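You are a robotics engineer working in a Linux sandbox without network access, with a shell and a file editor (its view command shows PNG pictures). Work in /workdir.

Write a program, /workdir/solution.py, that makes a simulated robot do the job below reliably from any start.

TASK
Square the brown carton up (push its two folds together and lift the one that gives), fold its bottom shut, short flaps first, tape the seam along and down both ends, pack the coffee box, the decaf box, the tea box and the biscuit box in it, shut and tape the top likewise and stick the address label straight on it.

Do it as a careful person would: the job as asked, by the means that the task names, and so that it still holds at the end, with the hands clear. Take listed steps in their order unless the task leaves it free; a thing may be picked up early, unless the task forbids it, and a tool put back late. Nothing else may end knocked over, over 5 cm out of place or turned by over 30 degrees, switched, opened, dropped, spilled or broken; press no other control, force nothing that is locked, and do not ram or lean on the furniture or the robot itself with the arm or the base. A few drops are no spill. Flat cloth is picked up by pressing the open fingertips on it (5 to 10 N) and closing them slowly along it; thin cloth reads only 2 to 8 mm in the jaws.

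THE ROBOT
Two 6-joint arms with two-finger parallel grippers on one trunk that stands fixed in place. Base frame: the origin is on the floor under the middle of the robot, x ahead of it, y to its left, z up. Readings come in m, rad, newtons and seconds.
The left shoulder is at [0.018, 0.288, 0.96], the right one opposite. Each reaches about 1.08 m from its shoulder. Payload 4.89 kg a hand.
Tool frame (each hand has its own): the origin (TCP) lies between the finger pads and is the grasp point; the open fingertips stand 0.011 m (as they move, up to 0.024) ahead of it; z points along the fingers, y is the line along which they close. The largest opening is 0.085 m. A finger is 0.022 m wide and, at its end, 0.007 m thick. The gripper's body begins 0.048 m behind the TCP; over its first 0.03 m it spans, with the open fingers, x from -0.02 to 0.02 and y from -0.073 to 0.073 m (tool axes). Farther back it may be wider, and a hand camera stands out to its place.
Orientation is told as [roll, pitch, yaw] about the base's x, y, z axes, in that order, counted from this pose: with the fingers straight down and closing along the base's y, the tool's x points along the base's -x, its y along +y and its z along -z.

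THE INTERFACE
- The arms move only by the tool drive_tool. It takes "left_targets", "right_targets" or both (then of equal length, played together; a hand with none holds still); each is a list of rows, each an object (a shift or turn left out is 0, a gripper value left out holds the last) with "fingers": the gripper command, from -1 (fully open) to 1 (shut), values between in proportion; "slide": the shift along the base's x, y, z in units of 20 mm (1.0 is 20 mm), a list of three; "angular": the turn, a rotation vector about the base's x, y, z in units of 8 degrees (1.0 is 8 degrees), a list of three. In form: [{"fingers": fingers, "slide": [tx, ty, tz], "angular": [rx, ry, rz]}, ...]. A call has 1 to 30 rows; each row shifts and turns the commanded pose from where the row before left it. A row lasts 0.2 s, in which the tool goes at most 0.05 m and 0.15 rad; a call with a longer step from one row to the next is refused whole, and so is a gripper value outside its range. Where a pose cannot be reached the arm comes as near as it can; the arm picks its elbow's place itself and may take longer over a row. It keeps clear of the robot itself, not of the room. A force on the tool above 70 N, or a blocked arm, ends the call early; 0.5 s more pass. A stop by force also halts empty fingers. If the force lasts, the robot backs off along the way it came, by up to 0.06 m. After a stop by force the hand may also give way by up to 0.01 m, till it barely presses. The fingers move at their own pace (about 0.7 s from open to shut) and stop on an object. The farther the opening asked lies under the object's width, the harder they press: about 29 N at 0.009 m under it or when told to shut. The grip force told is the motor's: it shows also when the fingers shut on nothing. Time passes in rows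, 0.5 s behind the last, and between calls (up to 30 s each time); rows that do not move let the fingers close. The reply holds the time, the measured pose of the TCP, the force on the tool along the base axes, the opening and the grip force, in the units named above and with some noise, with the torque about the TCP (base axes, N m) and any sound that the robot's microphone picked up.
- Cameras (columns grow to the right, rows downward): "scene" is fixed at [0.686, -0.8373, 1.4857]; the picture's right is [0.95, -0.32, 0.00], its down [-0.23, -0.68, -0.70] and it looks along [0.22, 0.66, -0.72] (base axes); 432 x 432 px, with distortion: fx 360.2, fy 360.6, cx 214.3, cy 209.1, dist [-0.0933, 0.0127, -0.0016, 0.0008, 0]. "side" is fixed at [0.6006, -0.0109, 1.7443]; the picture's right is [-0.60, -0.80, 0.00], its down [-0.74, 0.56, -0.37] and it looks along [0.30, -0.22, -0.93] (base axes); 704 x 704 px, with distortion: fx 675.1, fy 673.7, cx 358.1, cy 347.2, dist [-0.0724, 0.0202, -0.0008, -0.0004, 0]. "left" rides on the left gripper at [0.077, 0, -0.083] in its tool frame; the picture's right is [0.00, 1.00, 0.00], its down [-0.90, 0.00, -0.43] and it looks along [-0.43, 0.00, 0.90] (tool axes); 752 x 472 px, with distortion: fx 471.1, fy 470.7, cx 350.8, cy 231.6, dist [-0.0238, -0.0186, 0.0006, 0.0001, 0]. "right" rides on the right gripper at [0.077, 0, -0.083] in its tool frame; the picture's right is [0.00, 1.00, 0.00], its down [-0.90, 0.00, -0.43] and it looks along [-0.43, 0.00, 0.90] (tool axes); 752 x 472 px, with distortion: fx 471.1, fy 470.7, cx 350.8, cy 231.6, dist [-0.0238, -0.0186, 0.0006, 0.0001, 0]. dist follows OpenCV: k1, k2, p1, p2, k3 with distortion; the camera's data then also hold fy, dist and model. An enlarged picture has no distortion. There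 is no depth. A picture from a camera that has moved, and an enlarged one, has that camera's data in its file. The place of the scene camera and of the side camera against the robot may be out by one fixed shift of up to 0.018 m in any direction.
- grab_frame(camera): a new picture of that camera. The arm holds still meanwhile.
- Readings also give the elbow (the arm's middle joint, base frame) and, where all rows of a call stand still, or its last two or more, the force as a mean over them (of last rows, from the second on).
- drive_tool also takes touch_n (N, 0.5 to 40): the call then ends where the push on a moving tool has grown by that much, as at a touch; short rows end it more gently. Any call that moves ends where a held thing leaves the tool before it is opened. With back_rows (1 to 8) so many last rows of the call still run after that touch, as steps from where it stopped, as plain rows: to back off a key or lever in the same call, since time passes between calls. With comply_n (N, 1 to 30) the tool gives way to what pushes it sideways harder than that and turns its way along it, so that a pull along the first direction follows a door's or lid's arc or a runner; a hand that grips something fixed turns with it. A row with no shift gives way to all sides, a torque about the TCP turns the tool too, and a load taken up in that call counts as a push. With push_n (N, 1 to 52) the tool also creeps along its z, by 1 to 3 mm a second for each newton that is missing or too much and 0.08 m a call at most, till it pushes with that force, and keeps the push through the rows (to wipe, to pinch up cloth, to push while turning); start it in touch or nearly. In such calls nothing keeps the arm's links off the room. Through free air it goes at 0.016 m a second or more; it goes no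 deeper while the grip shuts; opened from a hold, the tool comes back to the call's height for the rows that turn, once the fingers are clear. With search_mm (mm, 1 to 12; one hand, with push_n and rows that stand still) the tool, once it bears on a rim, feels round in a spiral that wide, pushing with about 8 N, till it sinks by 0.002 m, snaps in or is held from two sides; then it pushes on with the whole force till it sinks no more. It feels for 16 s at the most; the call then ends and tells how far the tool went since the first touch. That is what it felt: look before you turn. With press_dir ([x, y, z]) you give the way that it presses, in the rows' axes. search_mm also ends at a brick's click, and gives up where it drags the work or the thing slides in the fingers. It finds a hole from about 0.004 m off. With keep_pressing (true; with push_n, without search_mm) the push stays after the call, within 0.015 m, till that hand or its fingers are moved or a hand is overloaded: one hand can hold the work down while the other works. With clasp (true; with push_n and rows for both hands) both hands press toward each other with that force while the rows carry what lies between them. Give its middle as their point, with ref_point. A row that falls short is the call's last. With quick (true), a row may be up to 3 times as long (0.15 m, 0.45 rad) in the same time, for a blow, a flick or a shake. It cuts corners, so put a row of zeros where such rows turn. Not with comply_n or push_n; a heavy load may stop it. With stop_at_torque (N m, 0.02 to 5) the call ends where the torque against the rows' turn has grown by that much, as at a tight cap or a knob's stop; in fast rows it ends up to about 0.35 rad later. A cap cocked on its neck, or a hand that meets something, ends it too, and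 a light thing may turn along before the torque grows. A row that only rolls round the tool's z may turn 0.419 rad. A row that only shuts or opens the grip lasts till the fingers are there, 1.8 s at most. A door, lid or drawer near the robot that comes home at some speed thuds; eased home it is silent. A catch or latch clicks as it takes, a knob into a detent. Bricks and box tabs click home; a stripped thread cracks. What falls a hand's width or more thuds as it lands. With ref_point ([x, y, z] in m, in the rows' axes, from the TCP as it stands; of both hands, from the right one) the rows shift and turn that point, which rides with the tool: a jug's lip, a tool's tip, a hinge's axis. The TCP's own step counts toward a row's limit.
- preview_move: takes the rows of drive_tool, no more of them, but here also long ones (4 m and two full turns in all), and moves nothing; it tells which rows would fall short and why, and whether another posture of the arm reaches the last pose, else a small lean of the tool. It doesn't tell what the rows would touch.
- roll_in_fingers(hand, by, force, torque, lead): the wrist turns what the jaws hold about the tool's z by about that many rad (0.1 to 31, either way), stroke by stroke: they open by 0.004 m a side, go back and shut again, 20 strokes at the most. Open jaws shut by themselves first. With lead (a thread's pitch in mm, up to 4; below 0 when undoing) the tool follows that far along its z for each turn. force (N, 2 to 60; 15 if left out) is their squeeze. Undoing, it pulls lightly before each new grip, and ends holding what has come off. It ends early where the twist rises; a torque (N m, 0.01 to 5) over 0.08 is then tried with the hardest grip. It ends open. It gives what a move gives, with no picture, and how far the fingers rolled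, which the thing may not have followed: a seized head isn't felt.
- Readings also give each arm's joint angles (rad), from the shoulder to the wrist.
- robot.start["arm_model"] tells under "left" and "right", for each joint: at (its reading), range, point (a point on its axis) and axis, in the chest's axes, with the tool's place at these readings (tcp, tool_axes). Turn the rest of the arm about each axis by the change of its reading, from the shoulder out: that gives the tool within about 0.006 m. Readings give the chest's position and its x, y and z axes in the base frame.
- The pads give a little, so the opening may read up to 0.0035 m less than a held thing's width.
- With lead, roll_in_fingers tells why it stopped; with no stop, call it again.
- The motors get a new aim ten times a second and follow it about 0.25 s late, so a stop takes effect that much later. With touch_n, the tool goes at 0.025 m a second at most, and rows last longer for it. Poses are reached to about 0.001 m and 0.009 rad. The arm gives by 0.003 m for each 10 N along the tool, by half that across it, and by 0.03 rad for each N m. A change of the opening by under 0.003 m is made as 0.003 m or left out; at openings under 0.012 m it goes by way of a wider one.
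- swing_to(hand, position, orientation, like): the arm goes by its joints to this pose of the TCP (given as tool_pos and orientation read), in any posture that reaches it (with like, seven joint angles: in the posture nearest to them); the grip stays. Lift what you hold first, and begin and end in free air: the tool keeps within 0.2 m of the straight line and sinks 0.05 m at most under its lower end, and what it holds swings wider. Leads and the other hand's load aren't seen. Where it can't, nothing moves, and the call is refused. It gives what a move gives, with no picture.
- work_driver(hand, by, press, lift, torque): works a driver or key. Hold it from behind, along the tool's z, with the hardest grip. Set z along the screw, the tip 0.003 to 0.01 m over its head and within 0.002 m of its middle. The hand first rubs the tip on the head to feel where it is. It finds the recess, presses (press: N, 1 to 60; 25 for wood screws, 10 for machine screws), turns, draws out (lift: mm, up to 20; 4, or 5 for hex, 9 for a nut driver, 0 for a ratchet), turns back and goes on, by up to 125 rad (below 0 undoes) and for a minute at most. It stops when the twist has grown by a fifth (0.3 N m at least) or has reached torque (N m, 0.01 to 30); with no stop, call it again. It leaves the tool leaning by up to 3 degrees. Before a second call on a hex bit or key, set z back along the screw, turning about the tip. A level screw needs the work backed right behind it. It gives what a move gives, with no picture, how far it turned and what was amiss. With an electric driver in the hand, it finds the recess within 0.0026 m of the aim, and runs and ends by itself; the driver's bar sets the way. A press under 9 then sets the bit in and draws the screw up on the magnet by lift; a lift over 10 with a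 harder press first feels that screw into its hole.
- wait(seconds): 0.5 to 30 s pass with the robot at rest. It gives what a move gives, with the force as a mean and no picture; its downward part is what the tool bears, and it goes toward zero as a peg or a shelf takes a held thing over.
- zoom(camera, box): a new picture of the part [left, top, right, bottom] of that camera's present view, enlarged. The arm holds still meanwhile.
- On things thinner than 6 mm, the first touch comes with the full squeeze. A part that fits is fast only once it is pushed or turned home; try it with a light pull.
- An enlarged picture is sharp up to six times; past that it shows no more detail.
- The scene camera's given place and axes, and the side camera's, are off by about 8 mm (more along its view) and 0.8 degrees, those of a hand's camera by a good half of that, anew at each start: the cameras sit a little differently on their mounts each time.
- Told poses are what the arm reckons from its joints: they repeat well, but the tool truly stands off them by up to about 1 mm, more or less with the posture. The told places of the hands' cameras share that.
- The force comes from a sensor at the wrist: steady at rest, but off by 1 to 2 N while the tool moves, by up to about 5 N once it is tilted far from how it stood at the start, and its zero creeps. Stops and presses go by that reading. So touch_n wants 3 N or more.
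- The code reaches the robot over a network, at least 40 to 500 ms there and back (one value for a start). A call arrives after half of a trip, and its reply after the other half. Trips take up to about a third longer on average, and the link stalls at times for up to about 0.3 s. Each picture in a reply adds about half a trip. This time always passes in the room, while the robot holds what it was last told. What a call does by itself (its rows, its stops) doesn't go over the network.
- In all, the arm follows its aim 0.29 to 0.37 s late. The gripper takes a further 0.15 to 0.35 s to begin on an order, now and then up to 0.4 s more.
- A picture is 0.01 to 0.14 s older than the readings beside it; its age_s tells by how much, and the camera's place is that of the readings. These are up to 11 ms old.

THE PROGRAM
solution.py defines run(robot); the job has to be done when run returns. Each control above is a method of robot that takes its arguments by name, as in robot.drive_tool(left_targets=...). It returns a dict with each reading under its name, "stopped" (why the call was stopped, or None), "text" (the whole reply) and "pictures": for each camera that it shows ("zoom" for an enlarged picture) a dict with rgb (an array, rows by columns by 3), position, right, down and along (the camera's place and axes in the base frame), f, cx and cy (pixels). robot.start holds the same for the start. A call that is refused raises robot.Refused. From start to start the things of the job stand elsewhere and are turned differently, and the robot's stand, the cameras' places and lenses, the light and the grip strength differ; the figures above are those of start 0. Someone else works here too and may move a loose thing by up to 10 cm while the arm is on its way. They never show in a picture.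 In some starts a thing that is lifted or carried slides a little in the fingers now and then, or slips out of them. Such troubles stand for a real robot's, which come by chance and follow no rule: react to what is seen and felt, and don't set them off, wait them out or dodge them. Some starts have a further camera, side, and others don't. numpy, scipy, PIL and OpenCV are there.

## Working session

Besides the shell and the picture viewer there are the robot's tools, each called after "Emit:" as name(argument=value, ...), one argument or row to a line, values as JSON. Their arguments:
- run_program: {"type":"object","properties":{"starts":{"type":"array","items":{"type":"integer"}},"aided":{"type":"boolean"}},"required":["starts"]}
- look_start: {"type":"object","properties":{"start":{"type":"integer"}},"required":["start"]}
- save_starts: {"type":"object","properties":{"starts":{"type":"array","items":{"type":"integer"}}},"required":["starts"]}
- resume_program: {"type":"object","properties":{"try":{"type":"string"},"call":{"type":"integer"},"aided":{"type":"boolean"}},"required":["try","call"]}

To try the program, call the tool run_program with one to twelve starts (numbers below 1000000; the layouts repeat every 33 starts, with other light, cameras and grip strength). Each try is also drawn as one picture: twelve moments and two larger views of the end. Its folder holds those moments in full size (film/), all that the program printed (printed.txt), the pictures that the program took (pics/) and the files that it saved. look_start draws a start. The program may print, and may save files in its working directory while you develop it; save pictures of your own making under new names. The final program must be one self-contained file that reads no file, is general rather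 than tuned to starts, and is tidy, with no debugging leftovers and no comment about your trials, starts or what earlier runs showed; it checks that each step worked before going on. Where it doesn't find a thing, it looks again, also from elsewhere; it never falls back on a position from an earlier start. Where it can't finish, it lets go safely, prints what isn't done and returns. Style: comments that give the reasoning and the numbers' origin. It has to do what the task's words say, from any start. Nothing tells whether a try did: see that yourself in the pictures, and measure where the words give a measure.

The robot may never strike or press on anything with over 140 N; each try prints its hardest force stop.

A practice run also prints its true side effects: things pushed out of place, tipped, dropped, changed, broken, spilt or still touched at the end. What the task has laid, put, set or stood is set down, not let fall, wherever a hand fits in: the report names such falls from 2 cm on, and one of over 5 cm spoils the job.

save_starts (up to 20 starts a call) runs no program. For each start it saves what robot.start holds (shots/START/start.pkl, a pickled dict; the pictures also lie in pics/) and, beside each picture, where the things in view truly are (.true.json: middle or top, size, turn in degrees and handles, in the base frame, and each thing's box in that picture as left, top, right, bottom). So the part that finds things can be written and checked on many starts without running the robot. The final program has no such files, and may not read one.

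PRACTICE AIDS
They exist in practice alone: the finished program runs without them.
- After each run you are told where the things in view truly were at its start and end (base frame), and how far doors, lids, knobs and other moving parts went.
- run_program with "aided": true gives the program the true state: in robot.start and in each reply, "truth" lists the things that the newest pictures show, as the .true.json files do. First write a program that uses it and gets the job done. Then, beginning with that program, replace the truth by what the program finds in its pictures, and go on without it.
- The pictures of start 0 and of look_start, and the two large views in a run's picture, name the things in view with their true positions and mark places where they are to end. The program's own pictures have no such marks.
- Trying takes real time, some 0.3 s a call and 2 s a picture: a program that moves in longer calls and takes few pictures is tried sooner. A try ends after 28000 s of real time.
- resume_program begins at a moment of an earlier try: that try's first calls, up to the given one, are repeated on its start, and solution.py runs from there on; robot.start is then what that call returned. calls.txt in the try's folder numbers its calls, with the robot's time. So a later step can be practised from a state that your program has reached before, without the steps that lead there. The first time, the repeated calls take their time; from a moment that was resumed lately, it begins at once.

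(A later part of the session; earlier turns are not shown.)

```bash
cd /workdir && cat runs/059_start227/printed.txt; grep -vE "^ *[0-9]+ " runs/059_start227/log.txt | cut -c1-200 | head -150
```

```text
All steps are done.
=== step 0 find the things at call 0 cpu 1 real 0
[1] t4 look>travel:988 L[689 254 1104]e[-0 0 -0]F[1 -0 0]w85.1
[2] PIC left survey>look:1012
[3] t12 look>travel:988 L[640 -26 1088]e[0 -1 -0]F[1 0 0]w85.1
[4] PIC left survey>look:1012
[5] t16 look>travel:988 R[690 -254 1105]e[0 1 1]F[-1 -0 1]w85.1
[6] PIC right survey>look:1012
[7] t21 travel>rest:993 L[480 420 1150]e[0 -0 -0]F[0 -0 -0]w85.1
[8] t28 look>travel:988 R[640 26 1088]e[1 1 1]F[-0 -0 1]w85.1
[9] PIC right survey>look:1012
[10] t33 travel>rest:993 R[480 -420 1150]e[0 0 -0]F[0 -0 -0]w85.1
[11] t36 look>travel:988 L[634 149 1214]e[1 -1 -0]F[-0 1 0]w85.1
[12] PIC left overview>look:1012
[13] t39 look>travel:988 R[634 -420 1214]e[0 0 0]F[0 -0 -0]w85.1
[14] PIC right overview>look:1012
[15] t42 look>travel:988 R[630 -467 1224]e[0 1 0]F[0 0 -1]w85.1
[16] PIC right overview>look:1012
   calibrate 1137 {'left': ('[4 1 14]', array([ 0.07, -0.11, -0.59])), 'right': ('[2 -7 -0]', array([-0.89,  0.75,  0.27]))}
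   bench ((0.676 0.000 0.0), array([ 0.   , -0.976, -0.04 ]), array([0.8  , 0.316, 0.   ]))
   find gun (0.881 -0.701 17.5) ? 0.94 
   find carton (0.834 -0.382 -3.5) err -1,-2,0.5 0.96 
   find label (1.039 0.055 20.5) err -1,0,-0.5 0.8 
   find coffee (0.859 0.053 -16.0) err -1,1,-1.0 0.9 
   find decaf (0.751 0.171 49.5) err 1,1,-0.5 0.85 
   find tea (0.875 -0.060 -56.5) err 1,1,1.5 0.78 
   find biscuit (0.763 -0.085 -59.5) err -0,1,-0.5 0.71 
[17] t56 survey>travel:988 L[766 29 824]e[0 -0 -1]F[0 0 0]w0.0
[18] t60 survey>feel:341 L[766 29 764]e[0 -0 29]F[0 0 1]w0.0 >> TOUCH
[19] t62 prepare>survey:1035 L[767 29 844]e[1 -0 0]F[0 1 -1]w0.0
=== step 1 square the carton at call 19 cpu 11 real 74
[20] t65 take_box>travel:988 L[848 57 929]e[0 0 -0]F[0 1 -1]w85.1
[21] PIC left move_box>take_box:1182
   find coffee (0.859 0.054 -15.2) err -1,2,-0.2 0.92 [90 56 42]
   find coffee (0.856 0.056 -22.0) err -4,4,-7.0 0.41 [90 42 56]
   find coffee (0.843 0.060 -16.0) err -17,8,-1.0 0.52 [56 42 90]
[22] t69 take_box>travel:988 L[847 57 825]e[0 -0 0]F[1 1 0]w76.2
[23] t72 move_box>take_box:1190 L[848 57 780]e[0 -0 0]F[0 0 0]w76.2
[24] t74 take>grip:336 L[848 56 780]e[1 -0 1]F[-1 0 2]w55.1
[25] t76 move_box>take_box:1200 L[847 57 839]e[0 -0 -0]F[1 1 -1]w55.1T[-13 8 -2]
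[26] t79 park_box>travel:988 L[905 164 829]e[1 -0 -0]F[0 1 -1]w55.1T[-10 6 1]
[27] t83 set_down>feel:341 L[904 164 781]e[0 -0 17]F[0 0 -0]w55.1T[-7 2 -1] >> TOUCH
[28] t84 set_down>grip:336 L[904 164 780]e[-0 0 -0]F[1 -0 0]w72.5
[29] t86 move_box>park_box:1262 L[904 164 846]e[0 -0 1]F[1 0 -1]w72.5
[30] t92 travel>rest:993 L[480 420 1150]e[-0 -0 -0]F[0 1 -0]w72.5
[31] t97 take_box>travel:988 R[868 -50 928]e[-0 0 0]F[1 -1 0]w85.1
[32] PIC right move_box>take_box:1182
   find tea (0.872 -0.059 -57.2) err -2,2,0.8 0.89 [75 52 40]
   find tea (0.870 -0.057 -66.0) err -4,4,-8.0 0.52 [75 40 52]
   find tea (0.865 -0.051 -58.4) err -9,10,-0.4 0.67 [52 40 75]
[33] t101 take_box>travel:988 R[866 -49 823]e[0 -0 -0]F[0 -0 1]w72.5
[34] t104 move_box>take_box:1190 R[866 -50 779]e[0 -0 0]F[0 -0 0]w72.5
[35] t106 take>grip:336 R[866 -50 779]e[0 -0 1]F[-0 -0 0]w51.4
[36] t108 move_box>take_box:1200 R[866 -49 838]e[-0 -0 -0]F[-0 -0 -1]w51.4T[6 -1 0]
[37] t116 park_box>travel:988 R[791 -623 832]e[-0 -1 0]F[0 -0 -0]w51.4T[3 6 2]
[38] t117 park_box>travel:988 R[724 -706 828]e[-0 0 0]F[0 -0 -0]w51.4T[4 6 2]
[39] t121 set_down>feel:341 R[724 -706 779]e[-0 -0 16]F[0 0 1]w51.4T[0 -3 4] >> stopped in row 15 (right hand): the force on the tool change
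[40] t123 set_down>grip:336 R[724 -706 779]e[0 0 0]F[0 -0 0]w68.4
[41] t125 move_box>park_box:1262 R[724 -706 844]e[0 0 0]F[0 -0 0]w68.4
[42] t131 take_box>travel:988 L[756 -75 927]e[-0 -0 -0]F[0 1 -1]w85.1
[43] PIC left move_box>take_box:1182
   find biscuit (0.763 -0.084 -59.2) err 0,2,-0.2 0.72 [85 48 38]
   find biscuit (0.764 -0.082 -63.5) err 1,4,-4.5 0.39 [85 38 48]
   find biscuit (0.759 -0.076 -59.5) err -4,10,-0.5 0.5 [48 38 85]
[44] t135 take_box>travel:988 L[756 -74 822]e[-1 -0 -0]F[0 0 0]w68.4
[45] t138 move_box>take_box:1190 L[757 -74 777]e[-0 -0 0]F[1 0 -1]w68.4
[46] t140 take>grip:336 L[757 -74 778]e[-0 -0 1]F[1 0 -1]w46.6
[47] t142 move_box>take_box:1200 L[757 -74 837]e[-1 -0 -0]F[0 -1 -1]w46.6T[8 2 -2]
[48] t146 park_box>travel:988 L[828 254 827]e[-1 0 0]F[1 0 -1]w46.6T[-5 8 -1]
[49] t150 set_down>feel:341 L[829 254 778]e[-0 -0 17]F[1 1 0]w46.6T[-9 13 1] >> TOUCH
[50] t152 set_down>grip:336 L[829 254 778]e[0 1 0]F[1 1 -0]w64.0
[51] t154 move_box>park_box:1262 L[829 254 843]e[-0 1 0]F[1 0 -1]w64.0
[52] t159 travel>rest:993 L[480 420 1150]e[-0 0 0]F[1 1 -0]w64.0
[53] t167 take_box>travel:988 R[742 161 930]e[0 -0 1]F[0 -0 -0]w85.1
[54] PIC right move_box>take_box:1182
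   find decaf (0.748 0.166 49.6) err -2,-4,-0.4 0.92 [90 56 42]
   find decaf (0.745 0.163 57.8) err -5,-7,7.8 0.47 [90 42 56]
   find decaf (0.737 0.154 50.8) err -13,-16,0.8 0.73 [56 42 90]
[55] t173 take_box>travel:988 R[740 157 825]e[-0 1 0]F[0 -1 0]w76.2
[56] t176 move_box>take_box:1190 R[740 157 797]e[0 1 17]F[-0 0 2]w76.2 >> stopped in row 10 (right hand): the force on the tool change
[57] t177 take_box>grip:336 R[740 157 797]e[0 0 0]F[-0 0 3]w76.2
[58] t178 move_box>take_box:1200 R[740 156 839]e[-1 -0 -1]F[1 -1 0]w76.2
[59] t185 travel>rest:993 R[479 -420 1149]e[-1 0 -1]F[1 0 0]w76.2
[60] t188 look>travel:988 L[761 215 1060]e[-0 -0 -0]F[0 0 -1]w84.7
[61] PIC left views>look:1012
[62] t192 travel>rest:993 L[480 420 1150]e[-1 0 0]F[0 0 0]w84.7
[63] t197 look>travel:988 R[705 80 1071]e[-0 -1 -0]F[-0 -1 -0]w85.1
[64] PIC right views>look:1012
   find decaf (0.729 0.103 53.1) err -1,-1,0.1 0.83 [90 56 42]
   find decaf (0.728 0.104 55.5) err -2,0,2.5 0.68 [90 42 56]
   find decaf (0.724 0.107 -28.0) err -6,3,-81.0 0.48 [56 42 90]
   find decaf (0.727 0.103 53.4) err -3,-1,0.4 0.78 [90 56 52]
   find decaf (0.725 0.104 56.5) err -5,0,3.5 0.66 [90 42 66]
   find decaf (0.723 0.108 -42.0) err -7,4,85.0 0.53 [56 42 100]
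   find decaf (0.300 -1.100 -90.0) err -430,-1204,37.0 -1.0 [90 56 84]
   find decaf (0.300 -1.100 -90.0) err -430,-1204,37.0 -1.0 [90 42 98]
   find decaf (0.300 -1.100 -90.0) err -430,-1204,37.0 -1.0 [56 42 132]
   find decaf (0.300 -1.100 -90.0) err -430,-1204,37.0 -1.0 [90 56 82]
   find decaf (0.300 -1.100 -90.0) err -430,-1204,37.0 -1.0 [90 42 96]
   find decaf (0.300 -1.100 -90.0) err -430,-1204,37.0 -1.0 [56 42 130]
   find decaf (0.300 -1.100 -90.0) err -430,-1204,37.0 -1.0 [90 56 80]
   find decaf (0.300 -1.100 -90.0) err -430,-1204,37.0 -1.0 [90 42 94]
   find decaf (0.300 -1.100 -90.0) err -430,-1204,37.0 -1.0 [56 42 128]
[65] t210 take_box>travel:988 R[721 93 928]e[-1 -1 -1]F[0 -0 -0]w85.1
[66] PIC right move_box>take_box:1182
   find decaf (0.728 0.100 52.6) err -2,-4,-0.4 0.9 [90 56 42]
   find decaf (0.726 0.095 44.5) err -4,-9,-8.5 0.44 [90 42 56]
   find decaf (0.718 0.087 52.5) err -12,-17,-0.5 0.65 [56 42 90]
[67] t213 take_box>travel:988 R[720 89 823]e[-1 -1 -1]F[1 -1 0]w76.2
[68] t216 move_box>take_box:1190 R[721 89 779]e[-0 -1 -1]F[0 -0 0]w76.2
[69] t218 take>grip:336 R[721 89 779]e[-0 -1 -1]F[1 -0 0]w55.1
[70] t220 move_box>take_box:1200 R[720 89 839]e[-1 -1 -1]F[0 -0 -1]w55.1T[6 2 0]
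[71] t228 park_box>travel:988 R[859 -333 879]e[-1 -1 -1]F[1 -0 -1]w55.1T[3 10 1]
[72] t235 park_box>travel:988 R[740 -771 879]e[-1 -0 -1]F[0 -0 -1]w55.1T[9 10 1]
[73] t236 park_box>travel:988 R[723 -796 829]e[-1 -1 -1]F[0 -0 -1]w55.1T[5 0 3]
[74] t240 set_down>feel:341 R[724 -796 779]e[-1 -0 15]F[-0 -1 1]w55.1T[10 1 4] >> stopped in row 15 (right hand): the force on the tool change
[75] t242 set_down>grip:336 R[724 -796 779]e[0 0 0]F[0 -1 0]w72.5
[76] t244 move_box>park_box:1262 R[724 -796 844]e[0 0 0]F[1 -1 -0]w72.5
[77] t249 look>travel:988 L[699 -202 1091]e[-1 -0 -0]F[2 0 1]w84.7
[78] PIC left see_carton>look:1012
[79] t253 look>travel:988 R[737 -524 1082]e[-1 -0 1]F[-0 -0 0]w85.1
[80] PIC right see_carton>look:1012
   carton (0.834 -0.382 -3.5) -> (0.835 -0.380 -3.8) flat [90.  0.  0.  0.] err -1,-1,0.2 0.97 kbf=0 ktf=0 kw=178 fbf=0 ftf=0 lbf=0 ltf=0 lw=2 rbf=-0 rtf=-0 rw=2
[81] t257 bring_flat>travel:988 L[837 -212 821]e[-1 0 0]F[2 -0 1]w0.0
[82] t260 bring_flat>travel:988 R[825 -543 823]e[-1 1 0]F[0 -0 0]w0.0
[83] t263 bring_flat>feel:341 L[837 -212 773]e[-1 -0 19]F[1 0 3]w0.0 >> TOUCH
[84] t267 bring_flat>feel:341 R[825 -544 778]e[-0 -0 22]F[0 -0 1]w0.0 >> stopped in row 15 (right hand): the force on the tool change
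[85] t268 square>bring_flat:1388 L[838 -212 772]e[0 -0 5]F[-1 1 9]w0.0 R[825 -544 778]e[-0 -0 5]F[-4 -1 12]w0.0
[86] t275 square>bring_flat:1389 L[753 -25 772]e[1 -1 4]F[2 -3 10]w0.0 R[840 -347 778]e[1 -2 6]F[-1 -5 11]w0.0
[87] t278 square>bring_flat:1389 L[733 17 772]e[1 -1 4]F[2 -2 9]w0.0 R[844 -298 778]e[2 -2 6]F[1 -6 10]w0.0
[88] t279 square>bring_flat:1390 L[732 18 827]e[0 -1 -0]F[2 -0 1]w0.0 R[843 -295 833]e[0 0 0]F[0 -0 0]w0.0
[89] t282 look>travel:988 L[694 1 1081]e[0 -0 -0]F[1 0 0]w85.1
[90] PIC left see_carton>look:1012
[91] t286 look>travel:988 R[694 -284 1081]e[1 -0 0]F[-0 -1 0]w84.7
[92] PIC right see_carton>look:1012
   carton (0.790 -0.141 19.0) -> (0.795 -0.149 17.8) flat [90.  0.  0.  0.] err -1,-2,0.8 0.94 kbf=0 ktf=0 kw=178 fbf=0 ftf=0 lbf=0 ltf=0 lw=2 rbf=-0 rtf=-0 rw=2
[93] t289 open_up>travel:988 L[732 48 831]e[0 -0 -1]F[1 0 0]w50.3
[94] t293 open_up>travel:988 R[859 -346 832]e[0 1 -0]F[0 -0 0]w50.0
[95] t298 open_up>feel:341 L[732 48 762]e[0 -0 20]F[1 0 1]w50.3 >> TOUCH
[96] t302 open_up>feel:341 R[859 -348 764]e[0 -1 21]F[-0 -1 1]w50.0 >> stopped in row 20 (right hand): the force on the tool change
[97] t304 square>open_up:1424 L[732 48 762]e[0 -0 0]F[1 0 0]w50.3
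[98] t306 open_up>feel:341 R[853 -331 769]e[5 -16 -0]F[0 -2 0]w50.0 >> TOUCH
[99] t308 square>open_up:1430 R[853 -329 769]e[1 -2 -0]F[3 -6 0]w50.0
[100] t309 square>open_up:1431 R[853 -328 779]e[1 -2 -0]F[2 -6 -0]w50.0
[101] t311 square>open_up:1432 L[733 50 762]e[-1 6 0]F[-6 18 2]w50.3 R[853 -328 781]e[3 -7 2]F[6 -17 1]w50.0
[102] t314 square>open_up:1433 L[732 50 762]e[0 2 0]F[-2 6 0]w50.3 R[853 -328 785]e[1 -2 0]F[2 -6 -0]w50.0
[103] t319 square>open_up:1440 L[728 60 764]e[-0 0 1]F[2 1 -1]w50.3 R[802 -170 913]e[1 -1 8]F[-1 -1 14]w50.7
[104] t322 square>open_up:1444 L[684 202 973]e[1 -1 -0]F[2 0 1]w50.3 R[802 -169 914]e[0 1 8]F[-1 -1 15]w50.7
[105] t327 square>open_up:1446 R[827 -248 896]e[-0 0 -0]F[-0 -1 0]w50.0
[106] t329 square>open_up:1448 R[836 -277 936]e[0 -0 -0]F[0 -1 0]w50.0
[107] t331 look>travel:988 L[685 39 1132]e[1 -0 -1]F[2 0 1]w85.1
```

```bash
cd /workdir && head -30 runs/059_start227/log.txt | cut -c1-200; head -5 runs/059_start227/calls.txt | cut -c1-200
```

```text
=== step 0 find the things at call 0 cpu 1 real 0
[1] t4 look>travel:988 L[689 254 1104]e[-0 0 -0]F[1 -0 0]w85.1
[2] PIC left survey>look:1012
[3] t12 look>travel:988 L[640 -26 1088]e[0 -1 -0]F[1 0 0]w85.1
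[4] PIC left survey>look:1012
[5] t16 look>travel:988 R[690 -254 1105]e[0 1 1]F[-1 -0 1]w85.1
[6] PIC right survey>look:1012
[7] t21 travel>rest:993 L[480 420 1150]e[0 -0 -0]F[0 -0 -0]w85.1
[8] t28 look>travel:988 R[640 26 1088]e[1 1 1]F[-0 -0 1]w85.1
[9] PIC right survey>look:1012
[10] t33 travel>rest:993 R[480 -420 1150]e[0 0 -0]F[0 -0 -0]w85.1
[11] t36 look>travel:988 L[634 149 1214]e[1 -1 -0]F[-0 1 0]w85.1
[12] PIC left overview>look:1012
[13] t39 look>travel:988 R[634 -420 1214]e[0 0 0]F[0 -0 -0]w85.1
[14] PIC right overview>look:1012
[15] t42 look>travel:988 R[630 -467 1224]e[0 1 0]F[0 0 -1]w85.1
[16] PIC right overview>look:1012
   calibrate 1137 {'left': ('[4 1 14]', array([ 0.07, -0.11, -0.59])), 'right': ('[2 -7 -0]', array([-0.89,  0.75,  0.27]))}
   bench ((0.676 0.000 0.0), array([ 0.   , -0.976, -0.04 ]), array([0.8  , 0.316, 0.   ]))
   find gun (0.881 -0.701 17.5) ? 0.94 
   find carton (0.834 -0.382 -3.5) err -1,-2,0.5 0.96 
   find label (1.039 0.055 20.5) err -1,0,-0.5 0.8 
   find coffee (0.859 0.053 -16.0) err -1,1,-1.0 0.9 
   find decaf (0.751 0.171 49.5) err 1,1,-0.5 0.85 
   find tea (0.875 -0.060 -56.5) err 1,1,1.5 0.78 
   find biscuit (0.763 -0.085 -59.5) err -0,1,-0.5 0.71 
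[17] t56 survey>travel:988 L[766 29 824]e[0 -0 -1]F[0 0 0]w0.0
[18] t60 survey>feel:341 L[766 29 764]e[0 -0 29]F[0 0 1]w0.0 >> TOUCH
[19] t62 prepare>survey:1035 L[767 29 844]e[1 -0 0]F[0 1 -1]w0.0
=== step 1 square the carton at call 19 cpu 11 real 74
1 4.5 s drive_tool
2 4.8 s grab_frame
3 11.7 s drive_tool
4 12.0 s grab_frame
5 15.9 s drive_tool
```

```bash
cd /workdir && python3 dev/build.py final && cmp solution.py final_v7.py && echo same && python3 -m py_compile solution.py && grep -nE "open\(|truth|pickle|import " solution.py | head -20; grep -niE "start [0-9]|trial|earlier run|debug|TODO" solution.py | head
```

```text
same
8:import copy
9:import itertools
10:import math
11:import re
12:from collections import Counter, namedtuple
14:import cv2
15:import numpy as np
16:from scipy.optimize import least_squares
17:from scipy.spatial.transform import Rotation
584:                for trial in (best + step, best - step):
585:                    value = score(trial)
587:                        best, top = trial, value
```

Emit:
run_program(
  starts=[300,303,306,309,312,315,318,321,324,327,331,335],
)

```text
start 300: the program ran to its end; ended at 1132 s after 406 calls; force stops 0; side effects: none; picture: runs/060_start300/film.png
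truly, at the start (base frame, m): brown carton middle [0.688, -0.21, 0.742], turned -91.0 degrees; coffee box middle [0.768, 0.214, 0.761], turned -139.0 degrees; brown carton inside top [0.643, -0.209, 0.818], turned -91.0 degrees; decaf box middle [0.539, 0.076, 0.761], turned -30.0 degrees; tea box middle [0.551, -0.035, 0.76], turned 172.0 degrees; biscuit box middle [0.728, 0.046, 0.759], turned -60.0 degrees; address label middle [0.865, -0.033, 0.815], turned -114.0 degrees; brown carton back bottom flap middle [0.596, -0.358, 0.751], turned to 0.0 degrees (shut 90.0, open 0.0); brown carton right bottom flap middle [0.599, -0.393, 0.744], turned to -0.0 degrees (shut 90.0, open 0.0); brown carton front bottom flap middle [0.599, -0.208, 0.742], turned to 0.0 degrees (shut 90.0, open 0.0); brown carton back wall middle [0.685, -0.36, 0.751], turned to 178.0 degrees (shut 90.0, open 0.0); brown carton left bottom flap middle [0.604, -0.173, 0.748], turned to 0.0 degrees (shut 90.0, open 0.0); brown carton left wall middle [0.689, -0.175, 0.748], turned to 2.0 degrees (shut 90.0, open 0.0); brown carton back top flap middle [0.773, -0.362, 0.751], turned to 0.0 degrees (shut 90.0, open 0.0); red tape gun middle [0.696, -0.558, 0.769], turned 3.0 degrees; brown carton front top flap middle [0.777, -0.212, 0.742], turned to 0.0 degrees (shut 90.0, open 0.0)
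truly, at the end (base frame, m): brown carton middle [0.657, -0.153, 0.793], turned -70.0 degrees; coffee box middle [0.567, -0.137, 0.768], turned -71.0 degrees; brown carton inside top [0.584, -0.179, 0.748], turned -70.0 degrees; decaf box middle [0.601, -0.231, 0.768], turned -70.0 degrees; tea box middle [0.566, -0.137, 0.809], turned 110.0 degrees; biscuit box middle [0.6, -0.23, 0.808], turned -70.0 degrees; address label middle [0.548, -0.198, 0.845], turned -161.0 degrees; brown carton right top flap middle [0.609, -0.25, 0.839], turned to 89.8 degrees (shut 90.0, open 0.0); brown carton back top flap middle [0.549, -0.194, 0.843], turned to 90.1 degrees (shut 90.0, open 0.0); brown carton right wall middle [0.622, -0.286, 0.792], turned to 89.1 degrees (shut 90.0, open 0.0); brown carton back wall middle [0.513, -0.207, 0.792], turned to 90.9 degrees (shut 90.0, open 0.0); brown carton front top flap middle [0.621, -0.166, 0.843], turned to 90.1 degrees (shut 90.0, open 0.0); brown carton left top flap middle [0.56, -0.111, 0.839], turned to 89.8 degrees (shut 90.0, open 0.0)
truly, parts that move: brown carton back bottom flap turns from 90 (shut) to 0 (open) degrees: 0 at the start, -0.6 to 90.3 on the way, 90 at the end; brown carton right bottom flap turns from 90 (shut) to 0 (open) degrees: -0 at the start, -0 to 123.7 on the way, 89.7 at the end; brown carton front bottom flap turns from 90 (shut) to 0 (open) degrees: 0 at the start, 0 to 90.3 on the way, 90 at the end; brown carton back wall turns from 90 (shut) to 0 (open) degrees: 178 at the start, 82.9 to 178 on the way, 90.9 at the end; brown carton left bottom flap turns from 90 (shut) to 0 (open) degrees: 0 at the start, 0 to 127.6 on the way, 89.7 at the end; brown carton left wall turns from 90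 (shut) to 0 (open) degrees: 2 at the start, 2 to 97.1 on the way, 89.1 at the end; brown carton back top flap turns from 90 (shut) to 0 (open) degrees: 0 at the start, 0 to 90.3 on the way, 90.1 at the end; brown carton front top flap turns from 90 (shut) to 0 (open) degrees: 0 at the start, -0.5 to 90.3 on the way, 90.1 at the end
Could not pack the boxes: the right hand has lost what it carried.
Could not pack the boxes: the left hand has lost what it carried.
All steps are done.

start 303: the program ran to its end; ended at 1110 s after 382 calls; force stops 0; side effects: none; picture: runs/060_start303/film.png
truly, at the start (base frame, m): coffee box middle [0.71, 0.072, 0.761], turned 29.0 degrees; brown carton inside top [0.703, -0.16, 0.818], turned -94.0 degrees; decaf box middle [1.057, 0.191, 0.761], turned -94.0 degrees; tea box middle [0.731, 0.269, 0.76], turned -33.0 degrees; biscuit box middle [0.823, 0.152, 0.759], turned 99.0 degrees; address label middle [0.961, 0.057, 0.815], turned -103.0 degrees; brown carton back bottom flap middle [0.648, -0.306, 0.751], turned to 0.0 degrees (shut 90.0, open 0.0); brown carton back wall middle [0.737, -0.313, 0.751], turned to 178.0 degrees (shut 90.0, open 0.0); brown carton right bottom flap middle [0.65, -0.342, 0.744], turned to -0.0 degrees (shut 90.0, open 0.0); brown carton right wall middle [0.734, -0.348, 0.744], turned to 2.0 degrees (shut 90.0, open 0.0); brown carton back top flap middle [0.826, -0.319, 0.751], turned to 0.0 degrees (shut 90.0, open 0.0); brown carton right top flap middle [0.819, -0.354, 0.744], turned to -0.0 degrees (shut 90.0, open 0.0); brown carton front bottom flap middle [0.659, -0.157, 0.742], turned to 0.0 degrees (shut 90.0, open 0.0); brown carton left bottom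 flap middle [0.665, -0.122, 0.748], turned to 0.0 degrees (shut 90.0, open 0.0); brown carton left wall middle [0.75, -0.128, 0.748], turned to 2.0 degrees (shut 90.0, open 0.0); brown carton front top flap middle [0.836, -0.169, 0.742], turned to 0.0 degrees (shut 90.0, open 0.0)
truly, at the end (base frame, m): brown carton middle [0.8, -0.097, 0.793], turned -71.0 degrees; coffee box middle [0.71, -0.078, 0.768], turned 109.0 degrees; brown carton inside top [0.728, -0.122, 0.748], turned -71.0 degrees; decaf box middle [0.744, -0.173, 0.768], turned -70.0 degrees; tea box middle [0.711, -0.081, 0.809], turned 110.0 degrees; biscuit box middle [0.744, -0.173, 0.808], turned 109.0 degrees; address label middle [0.694, -0.138, 0.845], turned -161.0 degrees
truly, parts that move: brown carton back bottom flap turns from 90 (shut) to 0 (open) degrees: 0 at the start, -0.4 to 90.3 on the way, 89.9 at the end; brown carton back wall turns from 90 (shut) to 0 (open) degrees: 178 at the start, 65.4 to 178 on the way, 90.9 at the end; brown carton right bottom flap turns from 90 (shut) to 0 (open) degrees: -0 at the start, -0 to 127.4 on the way, 89.7 at the end; brown carton right wall turns from 90 (shut) to 0 (open) degrees: 2 at the start, 2 to 114.6 on the way, 89.1 at the end; brown carton back top flap turns from 90 (shut) to 0 (open) degrees: 0 at the start, 0 to 90.3 on the way, 90.1 at the end; brown carton right top flap turns from 90 (shut) to 0 (open) degrees: -0 at the start, -0 to 90 on the way, 89.8 at the end; brown carton front bottom flap turns from 90 (shut) to 0 (open) degrees: 0 at the start, -0.3 to 90.3 on the way, 89.9 at the end; brown carton left bottom flap turns from 90 (shut) to 0 (open) degrees: 0 at the start, 0 to 125.7 on the way, 89.7 at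 the end
All steps are done.

start 306: the program ran to its end; ended at 975 s after 362 calls; force stops 0; side effects: none; picture: runs/060_start306/film.png
truly, at the start (base frame, m): brown carton middle [0.777, -0.192, 0.742], turned -75.0 degrees; coffee box middle [0.679, 0.074, 0.761], turned -37.0 degrees; brown carton inside top [0.734, -0.204, 0.818], turned -75.0 degrees; decaf box middle [0.708, 0.208, 0.761], turned 103.0 degrees; tea box middle [0.813, 0.031, 0.76], turned -77.0 degrees; biscuit box middle [0.856, 0.123, 0.759], turned 164.0 degrees; address label middle [0.991, 0.025, 0.815], turned -108.0 degrees; brown carton back bottom flap middle [0.731, -0.36, 0.751], turned to 0.0 degrees (shut 90.0, open 0.0); brown carton front bottom flap middle [0.691, -0.216, 0.742], turned to 0.0 degrees (shut 90.0, open 0.0); brown carton left bottom flap middle [0.685, -0.181, 0.748], turned to 0.0 degrees (shut 90.0, open 0.0); brown carton back wall middle [0.816, -0.336, 0.751], turned to 178.0 degrees (shut 90.0, open 0.0); brown carton left wall middle [0.767, -0.158, 0.748], turned to 2.0 degrees (shut 90.0, open 0.0); red tape gun middle [0.852, -0.522, 0.769], turned 3.0 degrees; brown carton back top flap middle [0.902, -0.313, 0.751], turned to 0.0 degrees (shut 90.0, open 0.0); brown carton front top flap middle [0.862, -0.168, 0.742], turned to 0.0 degrees (shut 90.0, open 0.0); brown carton left top flap middle [0.849, -0.135, 0.748], turned to 0.0 degrees (shut 90.0, open 0.0)
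truly, at the end (base frame, m): brown carton middle [0.748, -0.122, 0.793], turned -69.0 degrees; coffee box middle [0.658, -0.104, 0.768], turned 110.0 degrees; brown carton inside top [0.677, -0.15, 0.748], turned -69.0 degrees; decaf box middle [0.693, -0.197, 0.768], turned -69.0 degrees; tea box middle [0.658, -0.105, 0.809], turned 110.0 degrees; biscuit box middle [0.693, -0.198, 0.808], turned 110.0 degrees; address label middle [0.643, -0.168, 0.845], turned -160.0 degrees; brown carton back top flap middle [0.641, -0.166, 0.843], turned to 90.1 degrees (shut 90.0, open 0.0); brown carton right top flap middle [0.703, -0.22, 0.839], turned to 89.8 degrees (shut 90.0, open 0.0); brown carton back wall middle [0.606, -0.18, 0.792], turned to 91.0 degrees (shut 90.0, open 0.0)
truly, parts that move: brown carton back bottom flap turns from 90 (shut) to 0 (open) degrees: 0 at the start, -0.5 to 90.3 on the way, 89.9 at the end; brown carton front bottom flap turns from 90 (shut) to 0 (open) degrees: 0 at the start, 0 to 90.3 on the way, 89.9 at the end; brown carton left bottom flap turns from 90 (shut) to 0 (open) degrees: 0 at the start, 0 to 127.7 on the way, 89.7 at the end; brown carton back wall turns from 90 (shut) to 0 (open) degrees: 178 at the start, 69.3 to 178 on the way, 91 at the end; brown carton left wall turns from 90 (shut) to 0 (open) degrees: 2 at the start, 2 to 110.7 on the way, 89 at the end; brown carton back top flap turns from 90 (shut) to 0 (open) degrees: 0 at the start, 0 to 90.3 on the way, 90.1 at the end; brown carton front top flap turns from 90 (shut) to 0 (open) degrees: 0 at the start, -0.4 to 90.3 on the way, 90.1 at the end; brown carton left top flap turns from 90 (shut) to 0 (open) degrees: 0 at the start, 0 to 90 on the way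, 89.8 at the end
All steps are done.

start 309: the program ran to its end; ended at 1136 s after 364 calls; force stops 0; side effects: none; picture: runs/060_start309/film.png
truly, at the start (base frame, m): brown carton middle [0.725, -0.104, 0.742], turned -15.0 degrees; coffee box middle [0.677, 0.128, 0.761], turned 11.0 degrees; brown carton inside top [0.713, -0.147, 0.818], turned -15.0 degrees; decaf box middle [0.707, 0.233, 0.761], turned -149.0 degrees; tea box middle [0.862, 0.09, 0.76], turned -71.0 degrees; biscuit box middle [0.75, 0.346, 0.759], turned 9.0 degrees; address label middle [0.937, 0.259, 0.815], turned -105.0 degrees; brown carton left bottom flap middle [0.669, -0.177, 0.748], turned to 0.0 degrees (shut 90.0, open 0.0); brown carton left wall middle [0.691, -0.095, 0.748], turned to 2.0 degrees (shut 90.0, open 0.0); brown carton front bottom flap middle [0.702, -0.19, 0.742], turned to 0.0 degrees (shut 90.0, open 0.0); brown carton left top flap middle [0.712, -0.013, 0.748], turned to 0.0 degrees (shut 90.0, open 0.0); brown carton front top flap middle [0.747, -0.018, 0.742], turned to 0.0 degrees (shut 90.0, open 0.0)
truly, at the end (base frame, m): brown carton middle [0.747, -0.043, 0.792], turned -72.0 degrees; coffee box middle [0.659, -0.023, 0.768], turned 109.0 degrees; brown carton inside top [0.675, -0.067, 0.748], turned -72.0 degrees; decaf box middle [0.69, -0.12, 0.768], turned 108.0 degrees; tea box middle [0.659, -0.025, 0.809], turned 109.0 degrees; biscuit box middle [0.69, -0.118, 0.808], turned -71.0 degrees; address label middle [0.64, -0.083, 0.845], turned -161.0 degrees
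truly, parts that move: brown carton left bottom flap turns from 90 (shut) to 0 (open) degrees: 0 at the start, 0 to 129.1 on the way, 89.7 at the end; brown carton left wall turns from 90 (shut) to 0 (open) degrees: 2 at the start, 2 to 117.4 on the way, 89.1 at the end; brown carton front bottom flap turns from 90 (shut) to 0 (open) degrees: 0 at the start, -0.2 to 90.3 on the way, 90 at the end; brown carton left top flap turns from 90 (shut) to 0 (open) degrees: 0 at the start, 0 to 90 on the way, 89.8 at the end; brown carton front top flap turns from 90 (shut) to 0 (open) degrees: 0 at the start, -0.3 to 90.3 on the way, 90.1 at the end; brown carton back top flap turns from 90 (shut) to 0 (open) degrees: 0 at the start, 0 to 90.3 on the way, 90.1 at the end; brown carton back wall turns from 90 (shut) to 0 (open) degrees: 178 at the start, 62.6 to 178 on the way, 90.9 at the end; brown carton back bottom flap turns from 90 (shut) to 0 (open) degrees: 0 at the start, -0.2 to 90.3 on the way, 90 at the end
All steps are done.

start 312: the program ran to its end; ended at 1161 s after 433 calls; force stops 0; side effects: none; picture: runs/060_start312/film.png
truly, at the start (base frame, m): brown carton middle [0.77, -0.205, 0.742], turned -90.0 degrees; coffee box middle [0.757, 0.027, 0.761], turned 16.0 degrees; brown carton inside top [0.725, -0.205, 0.818], turned -90.0 degrees; decaf box middle [0.642, 0.18, 0.761], turned -93.0 degrees; tea box middle [0.763, 0.136, 0.76], turned 19.0 degrees; biscuit box middle [0.95, -0.104, 0.759], turned 96.0 degrees; address label middle [0.933, 0.02, 0.815], turned -90.0 degrees; brown carton back bottom flap middle [0.681, -0.355, 0.751], turned to 0.0 degrees (shut 90.0, open 0.0); brown carton front bottom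 flap middle [0.681, -0.205, 0.742], turned to 0.0 degrees (shut 90.0, open 0.0); brown carton left bottom flap middle [0.685, -0.17, 0.748], turned to 0.0 degrees (shut 90.0, open 0.0); brown carton back wall middle [0.77, -0.355, 0.751], turned to 178.0 degrees (shut 90.0, open 0.0); brown carton left wall middle [0.77, -0.17, 0.748], turned to 2.0 degrees (shut 90.0, open 0.0); label feeder middle [0.936, 0.02, 0.777], turned -90.0 degrees; brown carton back top flap middle [0.859, -0.355, 0.751], turned to 0.0 degrees (shut 90.0, open 0.0); brown carton front top flap middle [0.859, -0.205, 0.742], turned to 0.0 degrees (shut 90.0, open 0.0); brown carton left top flap middle [0.855, -0.17, 0.748], turned to 0.0 degrees (shut 90.0, open 0.0)
truly, at the end (base frame, m): brown carton middle [0.751, -0.148, 0.792], turned -70.0 degrees; coffee box middle [0.66, -0.128, 0.768], turned 110.0 degrees; brown carton inside top [0.679, -0.174, 0.748], turned -70.0 degrees; decaf box middle [0.694, -0.221, 0.768], turned 110.0 degrees; tea box middle [0.662, -0.129, 0.809], turned 110.0 degrees; biscuit box middle [0.696, -0.221, 0.808], turned -70.0 degrees; address label middle [0.646, -0.192, 0.845], turned -160.0 degrees; brown carton back top flap middle [0.643, -0.189, 0.843], turned to 90.1 degrees (shut 90.0, open 0.0); brown carton right top flap middle [0.703, -0.245, 0.839], turned to 89.8 degrees (shut 90.0, open 0.0); brown carton back wall middle [0.607, -0.202, 0.792], turned to 90.9 degrees (shut 90.0, open 0.0)
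truly, parts that move: brown carton back bottom flap turns from 90 (shut) to 0 (open) degrees: 0 at the start, -0.5 to 90.3 on the way, 90 at the end; brown carton front bottom flap turns from 90 (shut) to 0 (open) degrees: 0 at the start, 0 to 90.3 on the way, 90 at the end; brown carton left bottom flap turns from 90 (shut) to 0 (open) degrees: 0 at the start, 0 to 124.2 on the way, 89.7 at the end; brown carton back wall turns from 90 (shut) to 0 (open) degrees: 178 at the start, 64.9 to 178 on the way, 90.9 at the end; brown carton left wall turns from 90 (shut) to 0 (open) degrees: 2 at the start, 2 to 115.1 on the way, 89.1 at the end; brown carton back top flap turns from 90 (shut) to 0 (open) degrees: 0 at the start, 0 to 90.3 on the way, 90.1 at the end; brown carton front top flap turns from 90 (shut) to 0 (open) degrees: 0 at the start, -0.6 to 90.3 on the way, 90.1 at the end; brown carton left top flap turns from 90 (shut) to 0 (open) degrees: 0 at the start, 0 to 90 on the way, 89.8 at the end
All steps are done.

start 315: the program ran to its end; ended at 1033 s after 379 calls; force stops 0; side effects: none; picture: runs/060_start315/film.png
truly, at the start (base frame, m): brown carton middle [0.806, -0.14, 0.742], turned -63.0 degrees; coffee box middle [0.598, 0.017, 0.761], turned -45.0 degrees; brown carton inside top [0.766, -0.16, 0.818], turned -63.0 degrees; decaf box middle [0.64, 0.263, 0.761], turned 172.0 degrees; tea box middle [0.698, 0.078, 0.76], turned -82.0 degrees; biscuit box middle [0.807, 0.158, 0.759], turned -82.0 degrees; address label middle [0.918, 0.109, 0.815], turned -92.0 degrees; brown carton back bottom flap middle [0.794, -0.314, 0.751], turned to 0.0 degrees (shut 90.0, open 0.0); brown carton front bottom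 flap middle [0.726, -0.18, 0.742], turned to 0.1 degrees (shut 90.0, open 0.0); brown carton left bottom flap middle [0.714, -0.147, 0.748], turned to 0.0 degrees (shut 90.0, open 0.0); brown carton back wall middle [0.873, -0.274, 0.751], turned to 178.0 degrees (shut 90.0, open 0.0); red tape gun middle [0.756, -0.525, 0.769], turned -16.0 degrees; brown carton left wall middle [0.79, -0.109, 0.748], turned to 2.0 degrees (shut 90.0, open 0.0)
truly, at the end (base frame, m): brown carton middle [0.701, -0.108, 0.793], turned -71.0 degrees; coffee box middle [0.612, -0.089, 0.768], turned 110.0 degrees; brown carton inside top [0.629, -0.133, 0.748], turned -71.0 degrees; decaf box middle [0.646, -0.182, 0.768], turned 110.0 degrees; tea box middle [0.614, -0.09, 0.809], turned 110.0 degrees; biscuit box middle [0.646, -0.181, 0.808], turned 110.0 degrees; address label middle [0.595, -0.151, 0.845], turned -161.0 degrees; brown carton right top flap middle [0.653, -0.204, 0.839], turned to 89.8 degrees (shut 90.0, open 0.0); brown carton back top flap middle [0.593, -0.148, 0.843], turned to 90.1 degrees (shut 90.0, open 0.0); brown carton right wall middle [0.666, -0.24, 0.792], turned to 89.0 degrees (shut 90.0, open 0.0); brown carton back wall middle [0.557, -0.161, 0.792], turned to 91.0 degrees (shut 90.0, open 0.0)
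truly, parts that move: brown carton back bottom flap turns from 90 (shut) to 0 (open) degrees: 0 at the start, -0.4 to 90.3 on the way, 90 at the end; brown carton front bottom flap turns from 90 (shut) to 0 (open) degrees: 0.1 at the start, 0 to 90.3 on the way, 90 at the end; brown carton left bottom flap turns from 90 (shut) to 0 (open) degrees: 0 at the start, 0 to 126.4 on the way, 89.7 at the end; brown carton back wall turns from 90 (shut) to 0 (open) degrees: 178 at the start, 66 to 178 on the way, 91 at the end; brown carton left wall turns from 90 (shut) to 0 (open) degrees: 2 at the start, 2 to 114 on the way, 89 at the end; brown carton left top flap turns from 90 (shut) to 0 (open) degrees: 0 at the start, 0 to 90 on the way, 89.8 at the end; brown carton front top flap turns from 90 (shut) to 0 (open) degrees: 0 at the start, -0.4 to 90.3 on the way, 90.1 at the end; brown carton back top flap turns from 90 (shut) to 0 (open) degrees: -0.1 at the start, -0.9 to 90.3 on the way, 90.1 at the end
All steps are done.

start 318: the program ran to its end; ended at 1040 s after 380 calls; force stops 0; side effects: none; picture: runs/060_start318/film.png
truly, at the start (base frame, m): coffee box middle [0.832, 0.031, 0.761], turned 62.0 degrees; brown carton inside top [0.82, -0.161, 0.818], turned -129.0 degrees; decaf box middle [0.698, 0.035, 0.761], turned 170.0 degrees; tea box middle [1.007, 0.191, 0.76], turned 110.0 degrees; biscuit box middle [0.842, 0.21, 0.759], turned -59.0 degrees; address label middle [1.0, 0.039, 0.815], turned -109.0 degrees; brown carton back bottom flap middle [0.691, -0.25, 0.751], turned to 0.0 degrees (shut 90.0, open 0.0); brown carton right bottom flap middle [0.672, -0.28, 0.744], turned to -0.0 degrees (shut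 90.0, open 0.0); brown carton back wall middle [0.76, -0.306, 0.751], turned to 178.0 degrees (shut 90.0, open 0.0); brown carton front bottom flap middle [0.786, -0.133, 0.742], turned to 0.0 degrees (shut 90.0, open 0.0); brown carton left bottom flap middle [0.811, -0.109, 0.748], turned to 0.0 degrees (shut 90.0, open 0.0); brown carton right top flap middle [0.804, -0.387, 0.744], turned to -0.0 degrees (shut 90.0, open 0.0); brown carton back top flap middle [0.829, -0.362, 0.751], turned to 0.0 degrees (shut 90.0, open 0.0); brown carton left wall middle [0.877, -0.162, 0.748], turned to 2.0 degrees (shut 90.0, open 0.0)
truly, at the end (base frame, m): brown carton middle [0.804, -0.095, 0.793], turned -70.0 degrees; coffee box middle [0.713, -0.074, 0.768], turned 109.0 degrees; brown carton inside top [0.732, -0.121, 0.748], turned -70.0 degrees; decaf box middle [0.747, -0.17, 0.768], turned 110.0 degrees; tea box middle [0.713, -0.076, 0.809], turned -71.0 degrees; biscuit box middle [0.748, -0.169, 0.808], turned -70.0 degrees; address label middle [0.698, -0.138, 0.845], turned -161.0 degrees
truly, parts that move: brown carton back bottom flap turns from 90 (shut) to 0 (open) degrees: 0 at the start, -0.5 to 90.3 on the way, 90 at the end; brown carton right bottom flap turns from 90 (shut) to 0 (open) degrees: -0 at the start, -0 to 129.5 on the way, 89.7 at the end; brown carton back wall turns from 90 (shut) to 0 (open) degrees: 178 at the start, 67.4 to 178 on the way, 91 at the end; brown carton front bottom flap turns from 90 (shut) to 0 (open) degrees: 0 at the start, 0 to 90.3 on the way, 90 at the end; brown carton left bottom flap turns from 90 (shut) to 0 (open) degrees: 0 at the start, 0 to 124.5 on the way, 89.7 at the end; brown carton right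 top flap turns from 90 (shut) to 0 (open) degrees: -0 at the start, -0 to 90 on the way, 89.8 at the end; brown carton back top flap turns from 90 (shut) to 0 (open) degrees: 0 at the start, -0.1 to 90.3 on the way, 90.1 at the end; brown carton left wall turns from 90 (shut) to 0 (open) degrees: 2 at the start, 2 to 112.6 on the way, 89 at the end
All steps are done.

start 321: the program ran to its end; ended at 1072 s after 374 calls; force stops 0; side effects: none; picture: runs/060_start321/film.png
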